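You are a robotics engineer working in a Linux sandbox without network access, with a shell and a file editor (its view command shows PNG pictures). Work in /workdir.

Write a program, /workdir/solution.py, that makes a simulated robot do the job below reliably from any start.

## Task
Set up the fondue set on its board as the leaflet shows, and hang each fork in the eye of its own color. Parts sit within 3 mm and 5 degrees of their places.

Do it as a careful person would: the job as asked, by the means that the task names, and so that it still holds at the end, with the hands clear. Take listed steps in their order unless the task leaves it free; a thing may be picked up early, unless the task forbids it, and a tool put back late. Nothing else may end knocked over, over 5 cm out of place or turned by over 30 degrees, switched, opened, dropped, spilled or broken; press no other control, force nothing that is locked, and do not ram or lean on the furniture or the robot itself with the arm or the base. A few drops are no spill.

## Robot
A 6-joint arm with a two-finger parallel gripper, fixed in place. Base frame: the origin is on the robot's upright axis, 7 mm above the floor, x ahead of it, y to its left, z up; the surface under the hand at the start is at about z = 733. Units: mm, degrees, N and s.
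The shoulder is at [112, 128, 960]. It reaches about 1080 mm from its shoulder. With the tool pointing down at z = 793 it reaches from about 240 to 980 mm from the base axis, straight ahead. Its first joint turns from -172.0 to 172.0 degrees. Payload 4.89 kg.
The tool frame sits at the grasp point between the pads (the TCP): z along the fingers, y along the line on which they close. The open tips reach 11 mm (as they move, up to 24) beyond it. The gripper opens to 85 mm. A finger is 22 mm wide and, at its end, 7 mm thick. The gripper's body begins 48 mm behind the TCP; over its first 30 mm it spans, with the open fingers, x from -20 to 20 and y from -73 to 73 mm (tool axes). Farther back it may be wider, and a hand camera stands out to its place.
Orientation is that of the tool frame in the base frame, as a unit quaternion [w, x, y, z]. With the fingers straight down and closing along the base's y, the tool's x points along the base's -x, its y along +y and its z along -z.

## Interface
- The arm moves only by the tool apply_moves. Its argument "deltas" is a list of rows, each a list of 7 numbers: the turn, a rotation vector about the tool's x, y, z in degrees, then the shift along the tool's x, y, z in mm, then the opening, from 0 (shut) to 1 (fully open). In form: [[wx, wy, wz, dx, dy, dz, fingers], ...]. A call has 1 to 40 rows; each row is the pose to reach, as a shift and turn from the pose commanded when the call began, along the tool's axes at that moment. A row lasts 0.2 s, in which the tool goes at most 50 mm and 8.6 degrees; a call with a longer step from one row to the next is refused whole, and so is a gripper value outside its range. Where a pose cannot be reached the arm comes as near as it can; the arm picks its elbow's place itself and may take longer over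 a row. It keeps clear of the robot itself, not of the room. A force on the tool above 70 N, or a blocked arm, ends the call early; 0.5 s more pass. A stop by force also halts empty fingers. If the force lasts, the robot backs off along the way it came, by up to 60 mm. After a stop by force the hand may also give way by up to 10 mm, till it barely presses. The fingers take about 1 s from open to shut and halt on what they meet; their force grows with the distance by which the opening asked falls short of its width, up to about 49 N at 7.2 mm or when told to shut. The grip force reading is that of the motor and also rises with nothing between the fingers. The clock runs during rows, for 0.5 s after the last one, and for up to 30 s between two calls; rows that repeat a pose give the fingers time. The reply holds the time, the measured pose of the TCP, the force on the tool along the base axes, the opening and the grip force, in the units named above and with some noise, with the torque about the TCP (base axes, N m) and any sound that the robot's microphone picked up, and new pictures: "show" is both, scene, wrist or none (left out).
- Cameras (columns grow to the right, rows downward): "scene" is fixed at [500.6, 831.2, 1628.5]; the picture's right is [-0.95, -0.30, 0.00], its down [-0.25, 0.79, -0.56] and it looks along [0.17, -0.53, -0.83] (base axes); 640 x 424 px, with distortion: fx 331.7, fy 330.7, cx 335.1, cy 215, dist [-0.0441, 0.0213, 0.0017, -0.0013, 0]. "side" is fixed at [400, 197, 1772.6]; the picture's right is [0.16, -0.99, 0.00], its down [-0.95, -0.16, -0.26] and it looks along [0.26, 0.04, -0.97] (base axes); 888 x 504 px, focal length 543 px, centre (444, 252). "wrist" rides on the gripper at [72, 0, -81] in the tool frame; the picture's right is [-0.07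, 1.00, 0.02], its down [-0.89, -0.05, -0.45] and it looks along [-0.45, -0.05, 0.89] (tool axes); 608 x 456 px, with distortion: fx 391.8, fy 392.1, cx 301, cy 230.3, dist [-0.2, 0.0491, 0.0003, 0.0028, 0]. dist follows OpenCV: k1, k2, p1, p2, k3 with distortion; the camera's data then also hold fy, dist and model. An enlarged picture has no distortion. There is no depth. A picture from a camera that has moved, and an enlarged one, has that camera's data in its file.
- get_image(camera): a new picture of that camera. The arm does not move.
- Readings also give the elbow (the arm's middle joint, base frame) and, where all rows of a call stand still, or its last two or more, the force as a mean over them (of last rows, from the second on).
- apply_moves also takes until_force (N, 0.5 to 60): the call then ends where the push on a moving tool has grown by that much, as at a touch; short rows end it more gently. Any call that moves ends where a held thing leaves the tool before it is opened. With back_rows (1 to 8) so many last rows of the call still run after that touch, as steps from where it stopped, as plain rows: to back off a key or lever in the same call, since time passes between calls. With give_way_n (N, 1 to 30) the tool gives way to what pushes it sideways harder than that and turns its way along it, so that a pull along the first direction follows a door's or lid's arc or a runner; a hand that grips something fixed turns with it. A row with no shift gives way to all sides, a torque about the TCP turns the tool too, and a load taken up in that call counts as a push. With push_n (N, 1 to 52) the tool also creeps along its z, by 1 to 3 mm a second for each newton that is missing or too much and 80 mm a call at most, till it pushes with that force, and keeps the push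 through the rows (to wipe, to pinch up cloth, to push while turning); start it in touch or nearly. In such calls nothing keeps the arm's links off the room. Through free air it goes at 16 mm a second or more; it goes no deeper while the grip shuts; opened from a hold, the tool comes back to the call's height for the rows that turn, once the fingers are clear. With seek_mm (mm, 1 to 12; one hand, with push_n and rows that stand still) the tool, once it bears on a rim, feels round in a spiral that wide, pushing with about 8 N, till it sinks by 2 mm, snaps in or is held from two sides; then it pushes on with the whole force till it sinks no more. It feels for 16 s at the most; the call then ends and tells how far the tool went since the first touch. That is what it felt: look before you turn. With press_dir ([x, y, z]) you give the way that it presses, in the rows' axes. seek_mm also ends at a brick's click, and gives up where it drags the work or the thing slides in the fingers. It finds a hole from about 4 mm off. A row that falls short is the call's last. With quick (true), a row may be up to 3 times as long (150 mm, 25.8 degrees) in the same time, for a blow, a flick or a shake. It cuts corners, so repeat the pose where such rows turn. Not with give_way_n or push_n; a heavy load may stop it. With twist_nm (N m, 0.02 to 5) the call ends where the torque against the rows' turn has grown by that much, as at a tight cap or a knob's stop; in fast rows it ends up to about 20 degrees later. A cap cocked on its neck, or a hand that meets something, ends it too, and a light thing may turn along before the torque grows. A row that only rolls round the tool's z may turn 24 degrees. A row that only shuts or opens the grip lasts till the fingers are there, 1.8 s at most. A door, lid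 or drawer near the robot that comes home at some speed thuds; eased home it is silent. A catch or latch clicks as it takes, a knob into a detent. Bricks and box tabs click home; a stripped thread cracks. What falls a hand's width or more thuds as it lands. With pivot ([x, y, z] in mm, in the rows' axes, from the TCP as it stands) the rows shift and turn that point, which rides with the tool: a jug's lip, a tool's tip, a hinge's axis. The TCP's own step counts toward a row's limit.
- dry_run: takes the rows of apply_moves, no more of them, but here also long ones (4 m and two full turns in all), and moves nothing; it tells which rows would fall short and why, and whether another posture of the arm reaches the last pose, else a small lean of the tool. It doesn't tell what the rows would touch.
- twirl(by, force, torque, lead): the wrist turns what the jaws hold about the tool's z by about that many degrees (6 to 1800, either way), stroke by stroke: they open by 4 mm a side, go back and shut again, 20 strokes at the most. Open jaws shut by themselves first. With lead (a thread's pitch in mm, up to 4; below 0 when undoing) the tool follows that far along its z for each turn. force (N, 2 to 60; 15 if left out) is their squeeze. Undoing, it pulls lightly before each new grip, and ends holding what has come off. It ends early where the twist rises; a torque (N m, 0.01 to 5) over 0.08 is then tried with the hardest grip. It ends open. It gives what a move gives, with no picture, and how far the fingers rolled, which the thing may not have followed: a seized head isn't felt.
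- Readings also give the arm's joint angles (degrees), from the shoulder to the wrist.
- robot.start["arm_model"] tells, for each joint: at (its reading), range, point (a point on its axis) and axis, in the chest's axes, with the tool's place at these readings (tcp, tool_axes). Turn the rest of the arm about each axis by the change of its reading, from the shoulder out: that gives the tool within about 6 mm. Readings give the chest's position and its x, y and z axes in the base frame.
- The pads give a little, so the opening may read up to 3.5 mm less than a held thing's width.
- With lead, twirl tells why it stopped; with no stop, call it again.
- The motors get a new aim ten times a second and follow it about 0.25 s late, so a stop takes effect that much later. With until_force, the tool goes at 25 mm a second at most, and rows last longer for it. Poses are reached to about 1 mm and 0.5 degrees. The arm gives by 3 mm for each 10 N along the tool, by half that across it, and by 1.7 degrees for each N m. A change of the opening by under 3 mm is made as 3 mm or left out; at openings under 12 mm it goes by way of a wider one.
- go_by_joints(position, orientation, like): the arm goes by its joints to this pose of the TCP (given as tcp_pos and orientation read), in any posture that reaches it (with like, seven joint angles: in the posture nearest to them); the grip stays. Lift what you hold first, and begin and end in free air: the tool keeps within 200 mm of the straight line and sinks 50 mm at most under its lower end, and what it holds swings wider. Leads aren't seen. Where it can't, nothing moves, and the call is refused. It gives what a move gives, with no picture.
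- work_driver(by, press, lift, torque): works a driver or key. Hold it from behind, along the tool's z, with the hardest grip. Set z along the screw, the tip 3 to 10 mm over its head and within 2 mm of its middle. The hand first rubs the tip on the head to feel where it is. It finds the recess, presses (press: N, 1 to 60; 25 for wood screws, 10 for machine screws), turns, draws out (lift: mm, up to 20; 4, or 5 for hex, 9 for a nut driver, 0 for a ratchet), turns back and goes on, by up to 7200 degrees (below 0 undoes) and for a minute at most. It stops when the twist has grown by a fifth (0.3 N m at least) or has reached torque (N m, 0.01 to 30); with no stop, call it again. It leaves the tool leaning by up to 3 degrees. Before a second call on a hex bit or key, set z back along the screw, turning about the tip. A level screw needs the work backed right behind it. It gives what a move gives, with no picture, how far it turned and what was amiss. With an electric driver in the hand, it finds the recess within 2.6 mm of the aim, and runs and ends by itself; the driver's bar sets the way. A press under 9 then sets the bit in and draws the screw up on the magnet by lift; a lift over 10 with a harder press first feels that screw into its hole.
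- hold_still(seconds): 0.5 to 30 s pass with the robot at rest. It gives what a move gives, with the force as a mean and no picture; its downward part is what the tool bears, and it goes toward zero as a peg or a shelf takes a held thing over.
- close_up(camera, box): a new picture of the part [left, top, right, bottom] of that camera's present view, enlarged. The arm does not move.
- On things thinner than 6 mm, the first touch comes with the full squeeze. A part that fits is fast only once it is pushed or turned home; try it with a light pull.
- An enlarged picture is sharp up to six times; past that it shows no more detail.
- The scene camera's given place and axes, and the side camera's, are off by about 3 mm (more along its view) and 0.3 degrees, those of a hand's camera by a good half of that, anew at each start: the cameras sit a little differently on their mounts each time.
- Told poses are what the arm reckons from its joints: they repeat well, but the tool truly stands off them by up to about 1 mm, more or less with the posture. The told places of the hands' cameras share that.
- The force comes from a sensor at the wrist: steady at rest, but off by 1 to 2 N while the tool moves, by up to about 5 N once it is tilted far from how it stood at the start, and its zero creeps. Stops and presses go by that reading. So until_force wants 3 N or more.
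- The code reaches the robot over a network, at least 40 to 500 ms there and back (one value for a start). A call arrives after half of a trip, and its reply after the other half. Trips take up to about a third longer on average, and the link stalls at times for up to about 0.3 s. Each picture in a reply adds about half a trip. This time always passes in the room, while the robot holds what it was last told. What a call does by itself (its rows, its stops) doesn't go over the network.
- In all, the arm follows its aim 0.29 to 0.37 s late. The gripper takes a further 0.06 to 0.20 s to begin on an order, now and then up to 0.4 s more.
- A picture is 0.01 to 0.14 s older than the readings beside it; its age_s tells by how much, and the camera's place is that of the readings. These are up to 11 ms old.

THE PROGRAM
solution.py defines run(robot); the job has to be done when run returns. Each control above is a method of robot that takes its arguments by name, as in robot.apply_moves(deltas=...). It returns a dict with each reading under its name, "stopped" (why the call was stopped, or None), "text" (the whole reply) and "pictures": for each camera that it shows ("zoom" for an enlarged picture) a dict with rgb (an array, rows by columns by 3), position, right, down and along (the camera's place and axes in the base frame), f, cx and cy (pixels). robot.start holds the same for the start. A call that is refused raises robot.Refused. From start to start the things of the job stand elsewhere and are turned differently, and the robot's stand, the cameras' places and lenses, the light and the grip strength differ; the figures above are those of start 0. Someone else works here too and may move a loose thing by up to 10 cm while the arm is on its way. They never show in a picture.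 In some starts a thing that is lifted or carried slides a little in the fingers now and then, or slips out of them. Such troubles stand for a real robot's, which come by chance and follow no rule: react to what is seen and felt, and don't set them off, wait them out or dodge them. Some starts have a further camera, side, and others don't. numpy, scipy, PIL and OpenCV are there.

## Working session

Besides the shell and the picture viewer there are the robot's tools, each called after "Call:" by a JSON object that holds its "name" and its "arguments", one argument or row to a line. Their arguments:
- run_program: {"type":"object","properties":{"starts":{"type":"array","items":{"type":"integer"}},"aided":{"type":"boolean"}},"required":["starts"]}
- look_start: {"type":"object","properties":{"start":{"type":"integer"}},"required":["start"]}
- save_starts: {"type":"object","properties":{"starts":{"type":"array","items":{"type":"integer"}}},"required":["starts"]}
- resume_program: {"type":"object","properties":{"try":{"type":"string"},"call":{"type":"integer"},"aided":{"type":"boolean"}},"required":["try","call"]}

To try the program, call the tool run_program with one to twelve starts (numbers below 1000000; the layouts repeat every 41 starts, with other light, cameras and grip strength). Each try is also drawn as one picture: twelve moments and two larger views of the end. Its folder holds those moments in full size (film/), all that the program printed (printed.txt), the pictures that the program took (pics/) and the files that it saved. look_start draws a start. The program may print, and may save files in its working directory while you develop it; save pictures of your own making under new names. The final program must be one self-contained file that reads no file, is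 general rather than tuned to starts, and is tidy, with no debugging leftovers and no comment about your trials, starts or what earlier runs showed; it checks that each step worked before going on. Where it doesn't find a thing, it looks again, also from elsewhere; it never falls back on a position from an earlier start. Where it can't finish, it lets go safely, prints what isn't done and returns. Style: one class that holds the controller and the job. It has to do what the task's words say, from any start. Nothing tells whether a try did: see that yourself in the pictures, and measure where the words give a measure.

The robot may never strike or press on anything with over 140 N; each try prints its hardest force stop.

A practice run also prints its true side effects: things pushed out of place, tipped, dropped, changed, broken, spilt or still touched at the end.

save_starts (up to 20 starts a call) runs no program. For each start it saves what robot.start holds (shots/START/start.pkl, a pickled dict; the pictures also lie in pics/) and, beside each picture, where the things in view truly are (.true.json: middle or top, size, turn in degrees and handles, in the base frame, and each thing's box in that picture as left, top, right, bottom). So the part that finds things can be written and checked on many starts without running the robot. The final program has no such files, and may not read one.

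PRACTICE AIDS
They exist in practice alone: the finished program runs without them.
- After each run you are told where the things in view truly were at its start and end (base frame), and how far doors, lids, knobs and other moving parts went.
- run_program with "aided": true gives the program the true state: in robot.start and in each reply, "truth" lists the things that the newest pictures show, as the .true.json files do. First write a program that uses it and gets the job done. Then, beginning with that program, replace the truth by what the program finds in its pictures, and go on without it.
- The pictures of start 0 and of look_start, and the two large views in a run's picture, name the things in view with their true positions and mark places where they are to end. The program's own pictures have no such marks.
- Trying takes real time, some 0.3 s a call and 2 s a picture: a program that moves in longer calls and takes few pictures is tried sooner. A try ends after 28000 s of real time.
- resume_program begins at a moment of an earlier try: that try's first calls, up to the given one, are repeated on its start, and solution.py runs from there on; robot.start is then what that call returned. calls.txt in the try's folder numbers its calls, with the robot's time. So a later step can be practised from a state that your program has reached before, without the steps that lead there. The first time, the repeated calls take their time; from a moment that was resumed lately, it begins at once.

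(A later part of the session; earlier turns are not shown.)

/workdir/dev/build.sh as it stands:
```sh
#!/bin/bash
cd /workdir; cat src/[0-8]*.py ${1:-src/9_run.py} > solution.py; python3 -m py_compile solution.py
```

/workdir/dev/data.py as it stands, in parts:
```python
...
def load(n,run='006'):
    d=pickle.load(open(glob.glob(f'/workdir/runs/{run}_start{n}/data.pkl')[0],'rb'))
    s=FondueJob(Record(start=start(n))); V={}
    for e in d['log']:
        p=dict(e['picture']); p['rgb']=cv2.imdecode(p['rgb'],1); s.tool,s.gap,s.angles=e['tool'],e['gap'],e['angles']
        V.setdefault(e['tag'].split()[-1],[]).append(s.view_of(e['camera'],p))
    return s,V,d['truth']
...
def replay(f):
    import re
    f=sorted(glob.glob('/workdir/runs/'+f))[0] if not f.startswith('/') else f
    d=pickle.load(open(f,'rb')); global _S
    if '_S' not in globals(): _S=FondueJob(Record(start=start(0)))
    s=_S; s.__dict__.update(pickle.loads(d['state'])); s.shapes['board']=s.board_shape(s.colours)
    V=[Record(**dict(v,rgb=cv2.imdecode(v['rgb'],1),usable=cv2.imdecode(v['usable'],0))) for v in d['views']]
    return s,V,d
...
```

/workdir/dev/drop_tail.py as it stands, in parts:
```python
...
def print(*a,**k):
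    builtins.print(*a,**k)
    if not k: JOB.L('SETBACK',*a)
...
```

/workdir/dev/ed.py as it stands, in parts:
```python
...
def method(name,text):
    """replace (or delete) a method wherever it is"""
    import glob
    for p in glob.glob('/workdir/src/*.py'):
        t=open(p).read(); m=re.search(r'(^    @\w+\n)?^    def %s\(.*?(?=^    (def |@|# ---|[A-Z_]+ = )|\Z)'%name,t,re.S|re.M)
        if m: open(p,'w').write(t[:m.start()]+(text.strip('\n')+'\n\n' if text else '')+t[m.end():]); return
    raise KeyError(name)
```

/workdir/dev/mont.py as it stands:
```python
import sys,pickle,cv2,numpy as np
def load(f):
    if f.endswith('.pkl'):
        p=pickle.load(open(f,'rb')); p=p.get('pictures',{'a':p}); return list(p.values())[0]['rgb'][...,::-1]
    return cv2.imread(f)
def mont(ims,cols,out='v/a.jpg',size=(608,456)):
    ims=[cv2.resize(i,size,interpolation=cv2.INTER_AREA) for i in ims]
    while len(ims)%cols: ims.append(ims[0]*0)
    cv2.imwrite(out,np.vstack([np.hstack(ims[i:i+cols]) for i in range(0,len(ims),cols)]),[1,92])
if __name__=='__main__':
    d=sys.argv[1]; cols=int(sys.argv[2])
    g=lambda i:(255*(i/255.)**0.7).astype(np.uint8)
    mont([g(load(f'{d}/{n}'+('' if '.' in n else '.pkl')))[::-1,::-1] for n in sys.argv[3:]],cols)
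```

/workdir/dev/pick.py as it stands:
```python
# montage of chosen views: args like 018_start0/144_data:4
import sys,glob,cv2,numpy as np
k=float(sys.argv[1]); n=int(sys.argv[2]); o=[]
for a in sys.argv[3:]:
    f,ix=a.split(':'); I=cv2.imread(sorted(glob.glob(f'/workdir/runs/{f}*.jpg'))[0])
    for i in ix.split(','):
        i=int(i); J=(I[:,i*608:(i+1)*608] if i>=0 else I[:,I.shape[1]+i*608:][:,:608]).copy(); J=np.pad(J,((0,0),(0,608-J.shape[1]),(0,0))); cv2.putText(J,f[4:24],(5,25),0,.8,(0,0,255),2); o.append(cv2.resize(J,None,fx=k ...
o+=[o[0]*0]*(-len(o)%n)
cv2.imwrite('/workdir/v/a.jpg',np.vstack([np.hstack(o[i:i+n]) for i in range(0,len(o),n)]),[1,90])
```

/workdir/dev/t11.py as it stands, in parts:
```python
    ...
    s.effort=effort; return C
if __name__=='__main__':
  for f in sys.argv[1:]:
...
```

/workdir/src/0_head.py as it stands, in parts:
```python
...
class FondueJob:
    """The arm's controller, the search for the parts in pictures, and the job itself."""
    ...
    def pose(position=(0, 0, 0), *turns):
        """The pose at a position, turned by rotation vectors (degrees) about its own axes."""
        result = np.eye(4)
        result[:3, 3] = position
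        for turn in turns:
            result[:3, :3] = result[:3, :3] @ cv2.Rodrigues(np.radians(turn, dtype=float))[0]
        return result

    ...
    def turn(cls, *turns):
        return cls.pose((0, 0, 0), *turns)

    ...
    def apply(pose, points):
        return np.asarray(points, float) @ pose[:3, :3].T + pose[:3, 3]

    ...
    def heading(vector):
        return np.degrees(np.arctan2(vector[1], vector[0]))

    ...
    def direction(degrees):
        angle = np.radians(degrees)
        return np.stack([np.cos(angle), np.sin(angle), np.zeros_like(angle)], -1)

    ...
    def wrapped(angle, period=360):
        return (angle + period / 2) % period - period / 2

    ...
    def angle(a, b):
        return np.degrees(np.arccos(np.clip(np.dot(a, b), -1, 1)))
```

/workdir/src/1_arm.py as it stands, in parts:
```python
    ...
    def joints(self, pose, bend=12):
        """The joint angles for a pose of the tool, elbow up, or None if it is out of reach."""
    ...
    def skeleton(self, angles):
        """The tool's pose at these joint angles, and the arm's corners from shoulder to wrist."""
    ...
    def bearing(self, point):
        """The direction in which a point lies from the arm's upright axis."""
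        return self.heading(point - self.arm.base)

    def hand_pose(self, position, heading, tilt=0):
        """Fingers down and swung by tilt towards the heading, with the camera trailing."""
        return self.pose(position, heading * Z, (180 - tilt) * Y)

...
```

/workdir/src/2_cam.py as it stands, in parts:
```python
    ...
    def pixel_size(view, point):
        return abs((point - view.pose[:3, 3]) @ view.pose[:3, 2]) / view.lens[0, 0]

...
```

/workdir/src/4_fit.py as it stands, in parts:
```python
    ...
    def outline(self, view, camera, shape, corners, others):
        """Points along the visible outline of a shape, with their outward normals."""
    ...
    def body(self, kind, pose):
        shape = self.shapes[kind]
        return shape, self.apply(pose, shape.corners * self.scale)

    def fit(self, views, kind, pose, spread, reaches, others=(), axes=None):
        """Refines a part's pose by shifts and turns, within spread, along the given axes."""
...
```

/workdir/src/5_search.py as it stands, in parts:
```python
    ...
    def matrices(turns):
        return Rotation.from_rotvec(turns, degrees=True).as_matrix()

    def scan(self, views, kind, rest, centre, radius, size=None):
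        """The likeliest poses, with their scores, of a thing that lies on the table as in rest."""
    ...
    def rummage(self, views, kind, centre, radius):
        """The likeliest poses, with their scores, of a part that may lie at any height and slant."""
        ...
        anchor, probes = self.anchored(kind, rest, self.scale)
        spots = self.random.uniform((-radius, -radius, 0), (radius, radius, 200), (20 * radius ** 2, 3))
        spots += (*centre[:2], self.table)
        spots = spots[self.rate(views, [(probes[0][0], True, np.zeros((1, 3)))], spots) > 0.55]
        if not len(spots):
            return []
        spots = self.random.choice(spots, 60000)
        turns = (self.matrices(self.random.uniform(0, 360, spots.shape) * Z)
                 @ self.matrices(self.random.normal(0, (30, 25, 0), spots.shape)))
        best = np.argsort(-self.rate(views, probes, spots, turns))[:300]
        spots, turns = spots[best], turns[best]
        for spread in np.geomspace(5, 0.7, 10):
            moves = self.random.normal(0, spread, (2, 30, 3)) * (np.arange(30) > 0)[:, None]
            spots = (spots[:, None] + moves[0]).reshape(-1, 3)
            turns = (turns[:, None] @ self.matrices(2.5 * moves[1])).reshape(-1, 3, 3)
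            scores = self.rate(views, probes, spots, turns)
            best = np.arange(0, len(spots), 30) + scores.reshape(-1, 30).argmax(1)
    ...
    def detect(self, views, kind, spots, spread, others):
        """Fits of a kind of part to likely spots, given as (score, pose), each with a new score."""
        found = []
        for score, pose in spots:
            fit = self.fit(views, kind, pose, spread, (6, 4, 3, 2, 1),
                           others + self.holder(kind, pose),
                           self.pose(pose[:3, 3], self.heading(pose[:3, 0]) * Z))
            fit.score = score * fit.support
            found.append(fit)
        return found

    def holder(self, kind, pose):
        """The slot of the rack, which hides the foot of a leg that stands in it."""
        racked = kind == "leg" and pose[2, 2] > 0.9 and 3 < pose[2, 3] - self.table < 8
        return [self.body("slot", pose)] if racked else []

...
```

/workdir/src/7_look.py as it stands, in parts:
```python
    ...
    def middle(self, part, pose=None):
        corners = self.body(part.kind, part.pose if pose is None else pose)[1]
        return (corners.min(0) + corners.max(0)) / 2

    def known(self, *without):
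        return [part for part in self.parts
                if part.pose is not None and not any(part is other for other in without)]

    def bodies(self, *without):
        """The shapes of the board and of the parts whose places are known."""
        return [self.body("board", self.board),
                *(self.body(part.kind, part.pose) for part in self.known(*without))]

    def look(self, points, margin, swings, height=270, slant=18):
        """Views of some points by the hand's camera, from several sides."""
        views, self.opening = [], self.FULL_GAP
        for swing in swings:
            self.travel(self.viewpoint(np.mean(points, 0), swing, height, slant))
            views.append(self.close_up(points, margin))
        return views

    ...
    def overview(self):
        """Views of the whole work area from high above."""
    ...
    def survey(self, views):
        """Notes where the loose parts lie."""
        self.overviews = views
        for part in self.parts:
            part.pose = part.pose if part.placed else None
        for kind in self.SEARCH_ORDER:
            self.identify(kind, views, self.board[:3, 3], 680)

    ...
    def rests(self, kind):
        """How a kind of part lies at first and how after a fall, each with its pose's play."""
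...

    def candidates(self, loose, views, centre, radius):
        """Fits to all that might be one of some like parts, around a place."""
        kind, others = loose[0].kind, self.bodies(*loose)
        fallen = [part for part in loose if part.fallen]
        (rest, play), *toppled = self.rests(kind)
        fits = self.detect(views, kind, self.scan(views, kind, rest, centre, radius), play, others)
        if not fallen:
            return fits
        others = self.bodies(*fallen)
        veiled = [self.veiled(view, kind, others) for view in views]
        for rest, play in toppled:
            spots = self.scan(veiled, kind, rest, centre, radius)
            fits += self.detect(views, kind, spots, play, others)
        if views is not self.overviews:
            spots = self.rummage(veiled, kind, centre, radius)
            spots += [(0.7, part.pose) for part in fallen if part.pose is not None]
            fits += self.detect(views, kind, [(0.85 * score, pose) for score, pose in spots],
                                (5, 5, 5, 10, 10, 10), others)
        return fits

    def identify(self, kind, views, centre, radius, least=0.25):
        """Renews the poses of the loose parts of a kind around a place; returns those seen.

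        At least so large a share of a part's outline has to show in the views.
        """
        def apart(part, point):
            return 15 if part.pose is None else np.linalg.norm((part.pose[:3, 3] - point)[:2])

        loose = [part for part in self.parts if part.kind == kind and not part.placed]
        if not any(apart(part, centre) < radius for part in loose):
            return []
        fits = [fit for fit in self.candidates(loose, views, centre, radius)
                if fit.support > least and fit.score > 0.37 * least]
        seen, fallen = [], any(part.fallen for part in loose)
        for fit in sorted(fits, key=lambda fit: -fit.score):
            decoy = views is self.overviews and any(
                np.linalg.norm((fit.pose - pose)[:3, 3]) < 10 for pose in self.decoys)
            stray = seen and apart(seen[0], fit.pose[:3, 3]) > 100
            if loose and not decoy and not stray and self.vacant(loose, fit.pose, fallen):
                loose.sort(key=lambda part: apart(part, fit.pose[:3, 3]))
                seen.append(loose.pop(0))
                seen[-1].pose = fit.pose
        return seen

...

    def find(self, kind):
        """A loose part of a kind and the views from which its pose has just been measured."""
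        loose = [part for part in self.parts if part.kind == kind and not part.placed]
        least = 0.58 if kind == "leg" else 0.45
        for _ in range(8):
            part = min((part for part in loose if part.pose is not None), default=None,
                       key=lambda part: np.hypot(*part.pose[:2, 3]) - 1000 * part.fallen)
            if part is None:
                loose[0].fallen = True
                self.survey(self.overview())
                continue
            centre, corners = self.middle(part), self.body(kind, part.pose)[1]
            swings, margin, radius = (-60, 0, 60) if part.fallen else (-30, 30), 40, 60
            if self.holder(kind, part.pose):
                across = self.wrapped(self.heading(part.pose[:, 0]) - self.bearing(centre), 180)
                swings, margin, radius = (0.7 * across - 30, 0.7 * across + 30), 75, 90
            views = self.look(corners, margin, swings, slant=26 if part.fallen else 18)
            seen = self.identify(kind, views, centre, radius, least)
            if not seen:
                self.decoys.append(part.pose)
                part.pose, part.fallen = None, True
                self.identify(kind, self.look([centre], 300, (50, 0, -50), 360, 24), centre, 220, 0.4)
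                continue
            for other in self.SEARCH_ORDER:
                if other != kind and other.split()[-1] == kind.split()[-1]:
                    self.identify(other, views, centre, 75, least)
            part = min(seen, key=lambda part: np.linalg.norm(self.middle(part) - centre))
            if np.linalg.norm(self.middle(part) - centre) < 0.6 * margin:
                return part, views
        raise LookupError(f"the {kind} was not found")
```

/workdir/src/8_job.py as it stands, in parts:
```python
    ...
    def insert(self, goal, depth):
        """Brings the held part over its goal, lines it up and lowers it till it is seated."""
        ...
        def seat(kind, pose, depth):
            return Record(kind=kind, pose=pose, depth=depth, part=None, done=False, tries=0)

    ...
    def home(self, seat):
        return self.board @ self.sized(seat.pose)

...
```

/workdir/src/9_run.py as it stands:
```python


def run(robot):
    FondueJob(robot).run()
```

View /workdir/v/a.jpg

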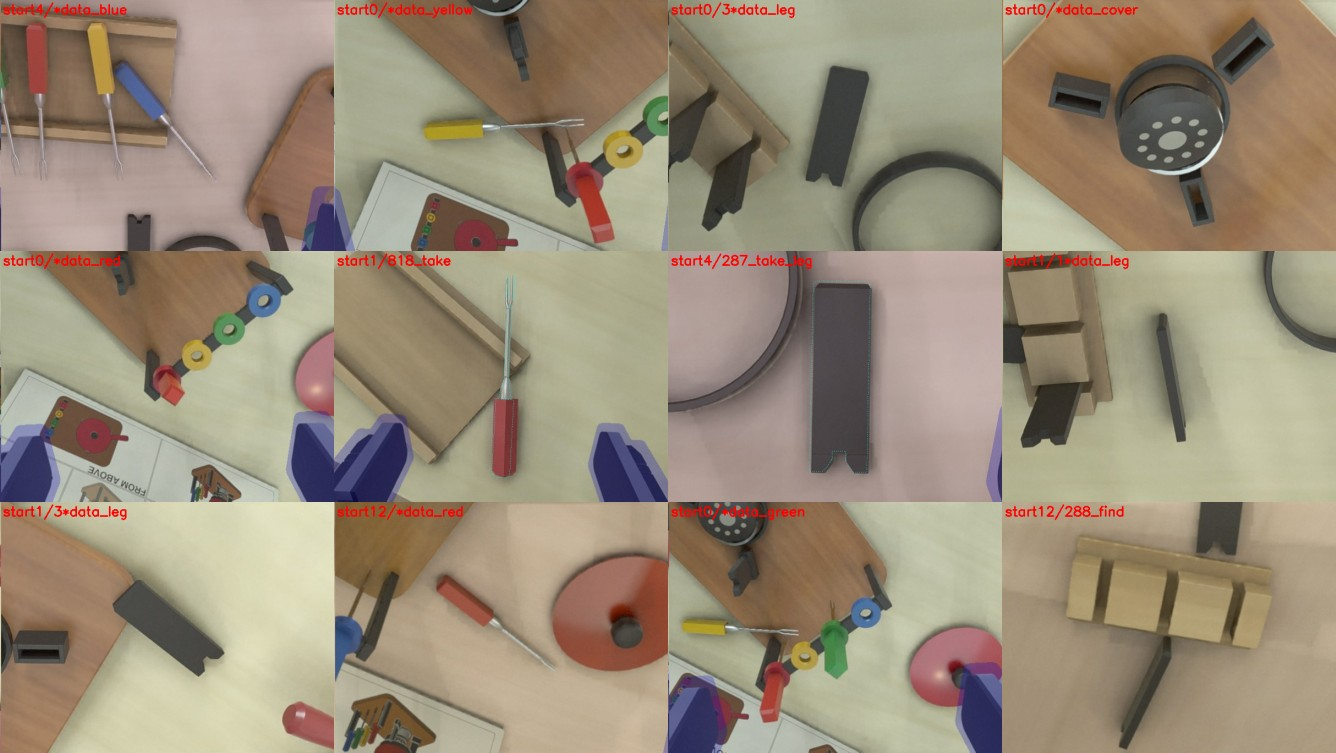

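```bash
cd /workdir && python dev/pick.py 1 2 '018_start1/818_take:0' '018_start4/287_take_leg:0' && grep -E "^ *(81[3-8])\b" runs/018_start1/calls.txt | cut -c1-260; python - <<'E'
import sys; sys.path.insert(0,'dev')
from data import *
s,V,d=replay('018_start4/287_take_leg.pkl'); p=[p for p in s.known() if p.kind=='leg' and abs(p.pose[2,2])<.5][0]
for v in V:
    L=s.outline(v,v.pose,*s.body('leg',p.pose),s.bodies(p)); print(len(L.pixels),s.pixel_size(v,s.middle(p)),[(q.kind,q.pose[:3,3]) for q in s.known() if q.kind=='leg'])
E
```

```text
813 2055.5 s apply_moves
814 2057.4 s apply_moves
815 2058.5 s apply_moves
816 2061.0 s apply_moves
817 2063.2 s apply_moves
818 2064.9 s apply_moves
275 0.21687515078852113 [('leg', array([ 913.35, -100.14,  750.11])), ('leg', array([766.49, 256.75, 760.42])), ('leg', array([838.6 ,   6.67, 747.93]))]
```

View /workdir/v/a.jpg

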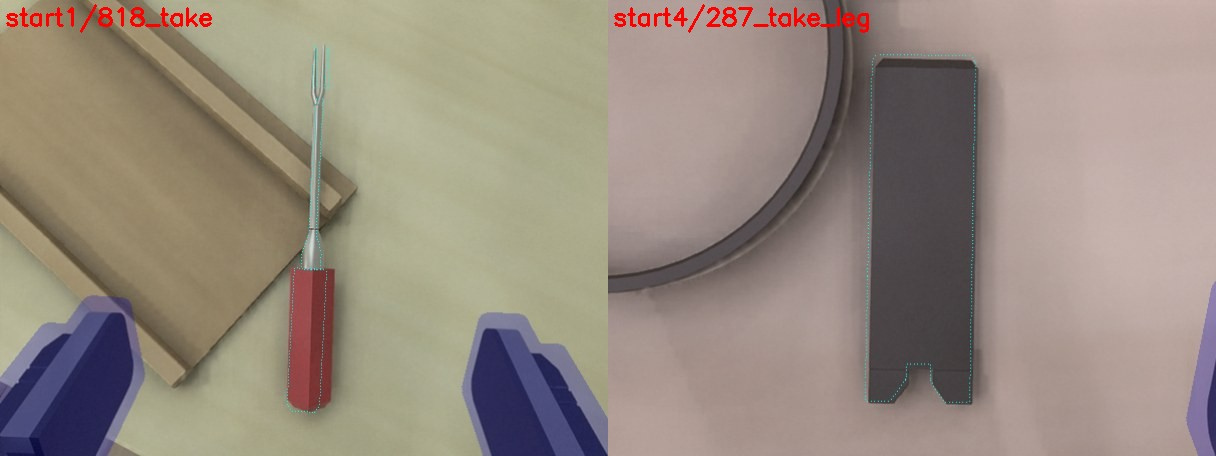

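```bash
cd /workdir && python - <<'E'
import sys; sys.path.insert(0,'dev'); from ed import *
method('candidates','''
    def candidates(self, loose, views, centre, radius):
        """Fits to all that might be one of some like parts, around a place."""
        kind, others = loose[0].kind, self.bodies(*loose)
        fallen = [part for part in loose if part.fallen]
        (rest, play), *toppled = self.rests(kind)
        fits = self.detect(views, kind, self.scan(views, kind, rest, centre, radius), play, others)
        if not fallen:
            return fits
        others, free, found = self.bodies(*fallen), (5, 5, 5, 10, 10, 10), []
        veiled = [self.veiled(view, kind, others) for view in views]
        for rest, play in toppled:
            spots = self.scan(veiled, kind, rest, centre, radius)
            found += self.detect(views, kind, spots, play, others)
        if views is not self.overviews:
            spots = [(0.85 * score, pose) for score, pose in self.rummage(veiled, kind, centre, radius)]
            spots += [(0.5, part.pose) for part in fallen if part.pose is not None]
            spots += [(0.5, self.home(seat)) for seat in self.seats
                      if seat.kind == kind and not seat.done]
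            found += self.detect(views, kind, spots, free, others)
            best = max(found, key=lambda fit: fit.score)
            spots = [(0.9 * best.match, best.pose @ change) for change in self.lookalikes(kind)]
            found += self.detect(views, kind, spots, free, others)
        return fits + found

    def lookalikes(self, kind):
        """Changes of a part's pose after which it looks much the same."""
        if kind.endswith("fork"):
            return [self.pose(shift * Z, roll * Z) for shift in (0, 15) for roll in range(0, 180, 30)]
        if kind == "leg":
            return [end @ self.turn(roll * Z) for roll in range(0, 180, 45)
                    for end in (np.eye(4), self.pose(80 * self.scale * Z, 180 * Y))]
        return [self.pose(5 * Z, 15 * self.direction(a)) for a in range(0, 360, 60)]
''')
sub('5','            fit.score = score * fit.support\n','            fit.match, fit.score = score, score * fit.support ** 2\n')
sub('7','if fit.support > least and fit.score > 0.37 * least]','if fit.support > least and fit.match * fit.support > 0.37 * least]')
sub('5','self.matrices(self.random.normal(0, (30, 25, 0), spots.shape)))','self.matrices(self.random.standard_t(2, spots.shape) * (25, 20, 0)))')
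sub('7','''                loose.sort(key=lambda part: apart(part, fit.pose[:3, 3]))
                seen.append(loose.pop(0))
                seen[-1].pose = fit.pose
''','''                toppled = kind == "leg" and not self.holder(kind, fit.pose)
                loose.sort(key=lambda part: apart(part, fit.pose[:3, 3]) - part.fallen * toppled)
                seen.append(loose.pop(0))
                seen[-1].pose = fit.pose
                if kind == "leg":
                    seen[-1].fallen = toppled
''')
method('find','''
    def find(self, kind):
        """A loose part of a kind, whose pose has just been measured."""
        loose = [part for part in self.parts if part.kind == kind and not part.placed]
        least = 0.58 if kind == "leg" else 0.45
        for attempt in range(10):
            known = [part for part in loose if part.pose is not None]
            lost = any(part.fallen and part.pose is None for part in loose)
            if not known or lost and attempt == 1:
                next(part for part in loose if part.pose is None).fallen = True
                self.survey(self.overview())
                continue
            part = min(known, key=lambda part: (not part.fallen, np.hypot(*part.pose[:2, 3])))
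            centre, corners = self.middle(part), self.body(kind, part.pose)[1]
            swings, slant, margin, radius = np.array([-30, 30]), 18, 40, 60
            if self.holder(kind, part.pose):
                across = self.wrapped(self.heading(part.pose[:, 0]) - self.bearing(centre), 180)
                swings, margin, radius = swings + 0.7 * across, 75, 90
            elif part.fallen:
                swings, slant = self.random.uniform(-12, 12) + np.array([-60, 0, 60]), 26
            views = self.look(corners, margin, swings, slant=slant)
            seen = self.identify(kind, views, centre, radius, least)
            if not any(other is part for other in seen):
                self.decoys.append(part.pose)
                part.pose, part.fallen = None, True
                views = self.look([centre], 300, (50, 0, -50), 360, 24)
                self.identify(kind, views, centre, 220, 0.4)
                continue
            for other in self.SEARCH_ORDER:
                if other != kind and other.split()[-1] == kind.split()[-1]:
                    self.identify(other, views, centre, 75, least)
            if np.linalg.norm(self.middle(part) - centre) < 0.6 * margin:
                return part
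        raise LookupError(f"the {kind} was not found")
''')
E
dev/build.sh dev/off_tail.py; cat > dev/t12.py <<'E'
from data import *
C={'cup':(0,0,14),'cover':(0,0,8.7),'ring':(0,0,8),'pot':(32,0,31.5),'lid':(0,0,19.5),'leg':(0,0,40)}
def mid(s,k,P): return s.apply(P,np.array(C.get(k,(0,0,-18)))*s.scale)
def one(f):
    out=f.split('/')[-2][4:]+' '+f.split('/')[-1][:-4]
    for a,r,least in ((0,220,.4),(3,60,None)):
        s,V,d=replay(f); k=d['kind']; t=d['t']; p=[p for p in s.known() if p.kind==k and p.fallen and not p.placed][-1]
        base=FondueJob.candidates; F=[]
        def cand(*a): F.extend(base(s,*a)); return F
        s.candidates=cand; t0=time.time(); c=s.middle(p) if a==0 else np.array(t['centre']); p.pose=None
        seen=s.identify(k,V[a:a+3],c,r,least or (.58 if k=='leg' else .45))
        if seen:
            q=min(seen,key=lambda q:np.linalg.norm(mid(s,k,q.pose)-t['centre'])); ff=[x for x in F if x.pose is q.pose][0]
            out+=' | e %.1f tilt %.0f/%d m%.2f s%.2f'%(np.linalg.norm(mid(s,k,q.pose)-t['centre']),s.angle(q.pose[:3,2],Z),t['tilt'],ff.match,ff.support)
        else:
            ff=min(F,key=lambda x:np.linalg.norm(mid(s,k,x.pose)-t['centre'])); out+=' | NONE (e %.1f m%.2f s%.2f)'%(np.linalg.norm(mid(s,k,ff.pose)-t['centre']),ff.match,ff.support)
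        out+=' %.0fs'%(time.time()-t0)
    return out
if __name__=='__main__':
    from multiprocessing import Pool
    cv2.setNumThreads(1)
    fs=[f for g in sys.argv[1:] for f in sorted(glob.glob('/workdir/runs/'+g+'*.pkl'))]
    for l in Pool(2).imap(one,fs): print(l.replace('data_','').replace('start',''),flush=True)
E
export OMP_NUM_THREADS=1 OPENBLAS_NUM_THREADS=1; timeout 560 python dev/t12.py '018*/*data'; grep -E "borders|blocked" runs/018_start12/log.txt | cut -c1-250
```

```text
0 060_cup | e 261.0 tilt 54/0 m0.80 s0.73 4s | e 1.1 tilt 0/0 m0.69 s0.88 3s
0 150_cover | e 2.4 tilt 17/26 m0.45 s0.67 3s | e 1.8 tilt 18/26 m0.50 s0.54 2s
0 310_leg | e 1.0 tilt 91/90 m0.97 s0.99 5s | e 1.0 tilt 90/90 m1.00 s0.96 3s
0 405_leg | e 1.4 tilt 91/90 m0.94 s0.99 4s | e 1.0 tilt 90/90 m1.00 s0.94 3s
0 481_leg | e 100.0 tilt 91/90 m0.97 s0.99 4s | e 1.2 tilt 90/90 m0.89 s0.97 3s
0 551_red_fork | e 219.7 tilt 40/16 m0.76 s0.64 3s | NONE (e 3.9 m0.50 s0.21) 2s
0 715_yellow_fork | e 0.9 tilt 98/98 m0.82 s0.79 3s | e 0.9 tilt 98/98 m0.85 s0.87 3s
0 801_green_fork | e 1.7 tilt 0/0 m0.50 s0.92 3s | e 0.9 tilt 0/0 m0.50 s0.94 2s
0 889_blue_fork | e 1.9 tilt 91/90 m0.71 s0.74 3s | e 0.8 tilt 90/90 m0.89 s0.85 2s
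1 059_cup | e 0.8 tilt 2/0 m0.75 s0.82 4s | e 1.5 tilt 0/0 m0.78 s0.93 3s
1 127_cover | e 0.3 tilt 0/0 m0.76 s0.99 3s | e 0.5 tilt 0/0 m1.00 s0.85 2s
1 190_leg | e 0.5 tilt 90/90 m0.66 s0.96 4s | e 0.9 tilt 90/90 m0.54 s0.94 2s
1 328_leg | e 209.8 tilt 89/103 m1.00 s0.99 5s | e 1.3 tilt 102/103 m0.98 s0.94 3s
1 436_leg | e 0.8 tilt 90/90 m0.98 s0.99 5s | e 1.8 tilt 90/90 m1.00 s0.83 2s
1 501_blue_fork | e 1.1 tilt 90/90 m0.92 s0.85 3s | e 1.3 tilt 90/90 m1.00 s0.82 2s
1 590_green_fork | e 0.5 tilt 0/0 m0.50 s0.91 3s | e 0.6 tilt 0/0 m0.50 s0.93 3s
1 685_yellow_fork | e 1.5 tilt 91/90 m0.93 s0.87 3s | e 1.1 tilt 90/90 m1.00 s0.82 2s
1 772_red_fork | e 0.6 tilt 100/100 m0.75 s0.90 3s | e 0.8 tilt 100/100 m0.77 s0.88 2s
12 061_cup | e 276.6 tilt 59/0 m0.79 s0.73 4s | e 1.1 tilt 1/0 m0.69 s0.85 3s
12 123_cover | e 0.3 tilt 0/0 m0.53 s1.00 3s | e 5.8 tilt 180/0 m0.85 s0.98 2s
12 194_leg | e 0.3 tilt 90/90 m0.84 s0.95 5s | e 0.9 tilt 90/90 m0.97 s0.95 3s
12 433_leg | e 0.6 tilt 91/90 m1.00 s0.98 5s | e 1.3 tilt 90/90 m1.00 s0.96 2s
12 471_blue_fork | e 0.9 tilt 0/0 m0.50 s0.83 3s | e 0.6 tilt 0/0 m0.50 s0.93 2s
12 618_green_fork | e 0.8 tilt 90/90 m0.85 s0.77 3s | e 1.7 tilt 90/90 m0.94 s0.82 2s
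12 693_yellow_fork | e 0.8 tilt 90/90 m0.86 s0.84 4s | e 1.3 tilt 90/90 m0.68 s0.86 3s
12 762_red_fork | e 177.1 tilt 79/90 m0.82 s0.44 3s | e 1.6 tilt 90/90 m0.90 s0.85 3s
13 062_cup | e 1.2 tilt 1/0 m0.59 s0.78 4s | e 1.3 tilt 1/0 m0.61 s0.86 3s
13 152_cover | e 2.1 tilt 11/14 m0.50 s0.70 3s | e 1.0 tilt 15/14 m0.50 s0.69 2s
13 224_leg | e 2.3 tilt 90/90 m0.64 s0.91 5s | e 1.1 tilt 90/90 m0.83 s0.93 3s
13 303_leg | e 2.7 tilt 91/90 m0.91 s0.95 5s | e 1.8 tilt 90/90 m0.90 s0.91 3s
13 441_red_fork | e 0.9 tilt 100/100 m0.84 s0.87 3s | e 0.9 tilt 99/100 m0.91 s0.82 3s
13 520_yellow_fork | e 2.3 tilt 91/90 m0.92 s0.86 3s | e 2.3 tilt 91/90 m0.79 s0.83 2s
13 589_green_fork | e 1.6 tilt 90/90 m0.93 s0.86 3s | e 2.0 tilt 90/90 m0.89 s0.71 2s
13 683_blue_fork | e 2.7 tilt 90/90 m0.85 s0.70 3s | e 2.0 tilt 90/90 m1.00 s0.81 2s
3 062_cup | e 299.0 tilt 110/0 m0.83 s0.65 4s | e 1.1 tilt 1/0 m0.69 s0.71 3s
3 159_cover | e 0.9 tilt 33/33 m0.74 s0.94 3s | e 1.6 tilt 33/33 m0.83 s0.87 2s
3 219_leg | e 1.1 tilt 92/90 m0.71 s0.90 5s | e 4.9 tilt 92/90 m0.82 s0.71 3s
3 510_blue_fork | e 0.9 tilt 90/90 m0.98 s0.71 3s | e 2.6 tilt 90/90 m0.87 s0.64 3s
3 594_green_fork | e 0.1 tilt 90/90 m0.72 s0.84 3s | e 0.9 tilt 90/90 m0.99 s0.80 2s
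3 657_yellow_fork | e 1.1 tilt 90/90 m0.91 s0.84 3s | e 1.4 tilt 91/90 m0.92 s0.70 2s
4 062_cup | e 236.7 tilt 57/0 m0.83 s0.67 4s | e 0.8 tilt 0/0 m0.86 s0.88 3s
4 125_cover | e 1.3 tilt 0/0 m0.62 s0.97 3s | e 1.1 tilt 0/0 m1.00 s0.96 2s
4 194_leg | e 1.4 tilt 91/90 m0.92 s0.99 5s | e 1.7 tilt 90/90 m0.98 s0.99 3s
4 268_leg | e 1.4 tilt 91/90 m0.85 s0.94 5s | e 1.3 tilt 90/90 m0.93 s0.95 3s
4 364_leg | e 119.6 tilt 89/90 m0.98 s0.98 5s | e 1.2 tilt 90/90 m0.93 s0.97 3s
4 448_blue_fork | e 1.6 tilt 89/90 m0.94 s0.88 4s | e 1.9 tilt 89/90 m0.77 s0.73 3s
4 521_green_fork | e 1.7 tilt 91/91 m0.83 s0.87 3s | e 1.8 tilt 91/91 m0.55 s0.79 2s
4 596_yellow_fork | e 5.4 tilt 89/97 m0.94 s0.71 4s | e 2.4 tilt 96/97 m1.00 s0.79 2s
4 679_red_fork | e 2.0 tilt 90/90 m0.99 s0.79 3s | e 1.9 tilt 90/90 m0.90 s0.85 2s
#29 t47 c25 borders [(176, -614), (-94, 319), (-4, 1128), (86, 917)] fences [369, 967] scenery 10428
    #268 stop stopped in row 10: the arm was blocked (forearm on something outside); the commanded pose is now the measured one [-0.2, -0.1, -0.4] gap 84.8 tcp [815.7, -244.7, 1024.3]
#268 t622 c85 SETBACK leg: stopped in row 10: the arm was blocked (forearm on something outside); the commanded pose is now the measured one
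    #288 stop stopped in row 14: the arm was blocked; the commanded pose is now the measured one [0.3, -0.8, -0.1] gap 84.8 tcp [846.2, -234.4, 1006.8]
#288 t678 c89 SETBACK leg: stopped in row 14: the arm was blocked; the commanded pose is now the measured one
    #302 stop stopped in row 13: the arm was blocked (forearm on something outside); the commanded pose is now the measured one [-0.1, 0.4, -0.6] gap 84.8 tcp [841.3, -244.4, 1005.3]
#302 t716 c89 SETBACK leg: stopped in row 13: the arm was blocked (forearm on something outside); the commanded pose is now the measured one
```

```bash
cd /workdir && python - <<'E'
import sys; sys.path.insert(0,'dev')
from data import *
s,V,d=replay('018_start12/288_find_leg.pkl'); print(s.fences,s.table,s.arm)
for p in ([815.7,-244.7,1024.3],[846.2,-234.4,1006.8]):
  for tilt in (0,10):
    P=s.hand_pose(p,s.bearing(np.array(p))+55,tilt); j=s.joints(P,0)
    if j is not None: c=s.skeleton(j)[1]; print(j,c[2:],c@s.fences[0][0])
E
python -c "
import cv2,glob
a=cv2.imread(glob.glob('/workdir/shots/12/pics/*scene.png')[0]); cv2.imwrite('/workdir/v/a.jpg',cv2.resize(a[:260,120:560],None,fx=2.2,fy=2.2,interpolation=cv2.INTER_CUBIC))" && echo ok
```

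```text
[(array([-0.07, -1.  ,  0.  ]), np.float64(368.6480270700118)), (array([0.07, 1.  , 0.  ]), np.float64(967.0468664252521))] 734.492895512715 namespace(base=array([ 60.1,  -0.2, 959.9]), upper=np.float64(425.01007463881234), fore=np.float64(391.9253373933665), offset=np.float64(100.08146266212046), hand=np.float64(242.03073999999998), aside=np.float64(134.02300657388543), limits=array([[-170.,  170.],
       [ -95.,  112.],
       [   2.,  164.],
       [ -66.,  273.],
       [-170.,  170.],
       [-175.,  175.]]))
[-27.65  43.17  47.34  90.52  90.   -64.72] [[ 317.69 -135.13 1269.86]
 [ 664.86 -316.98 1266.33]
 [ 727.04 -198.26 1266.33]
 [ 815.7  -244.7  1266.33]] [-127.07  -11.15  111.76  267.98  145.07  184.96]
[-30.5   39.22  55.65  98.71  80.76 -67.26] [[ 291.63 -136.6  1289.17]
 [ 628.1  -334.82 1255.94]
 [ 696.13 -219.35 1255.94]
 [ 782.17 -270.03 1262.65]] [-124.25   -4.98  115.12  288.44  168.34  212.66]
[-25.99  48.29  40.82  89.1   90.   -64.4 ] [[ 345.27 -139.25 1242.7 ]
 [ 697.5  -311.   1248.83]
 [ 756.24 -190.54 1248.83]
 [ 846.2  -234.4  1248.83]] [-128.56  -10.53  113.87  259.65  135.25  172.48]
[-28.75  43.91  50.16  97.98  80.79 -66.84] [[ 318.51 -141.96 1266.1 ]
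 [ 661.27 -329.99 1238.32]
 [ 725.73 -212.49 1238.32]
 [ 813.27 -260.51 1245.15]] [-126.02   -3.35  118.51  281.22  159.35  200.91]
ok
```

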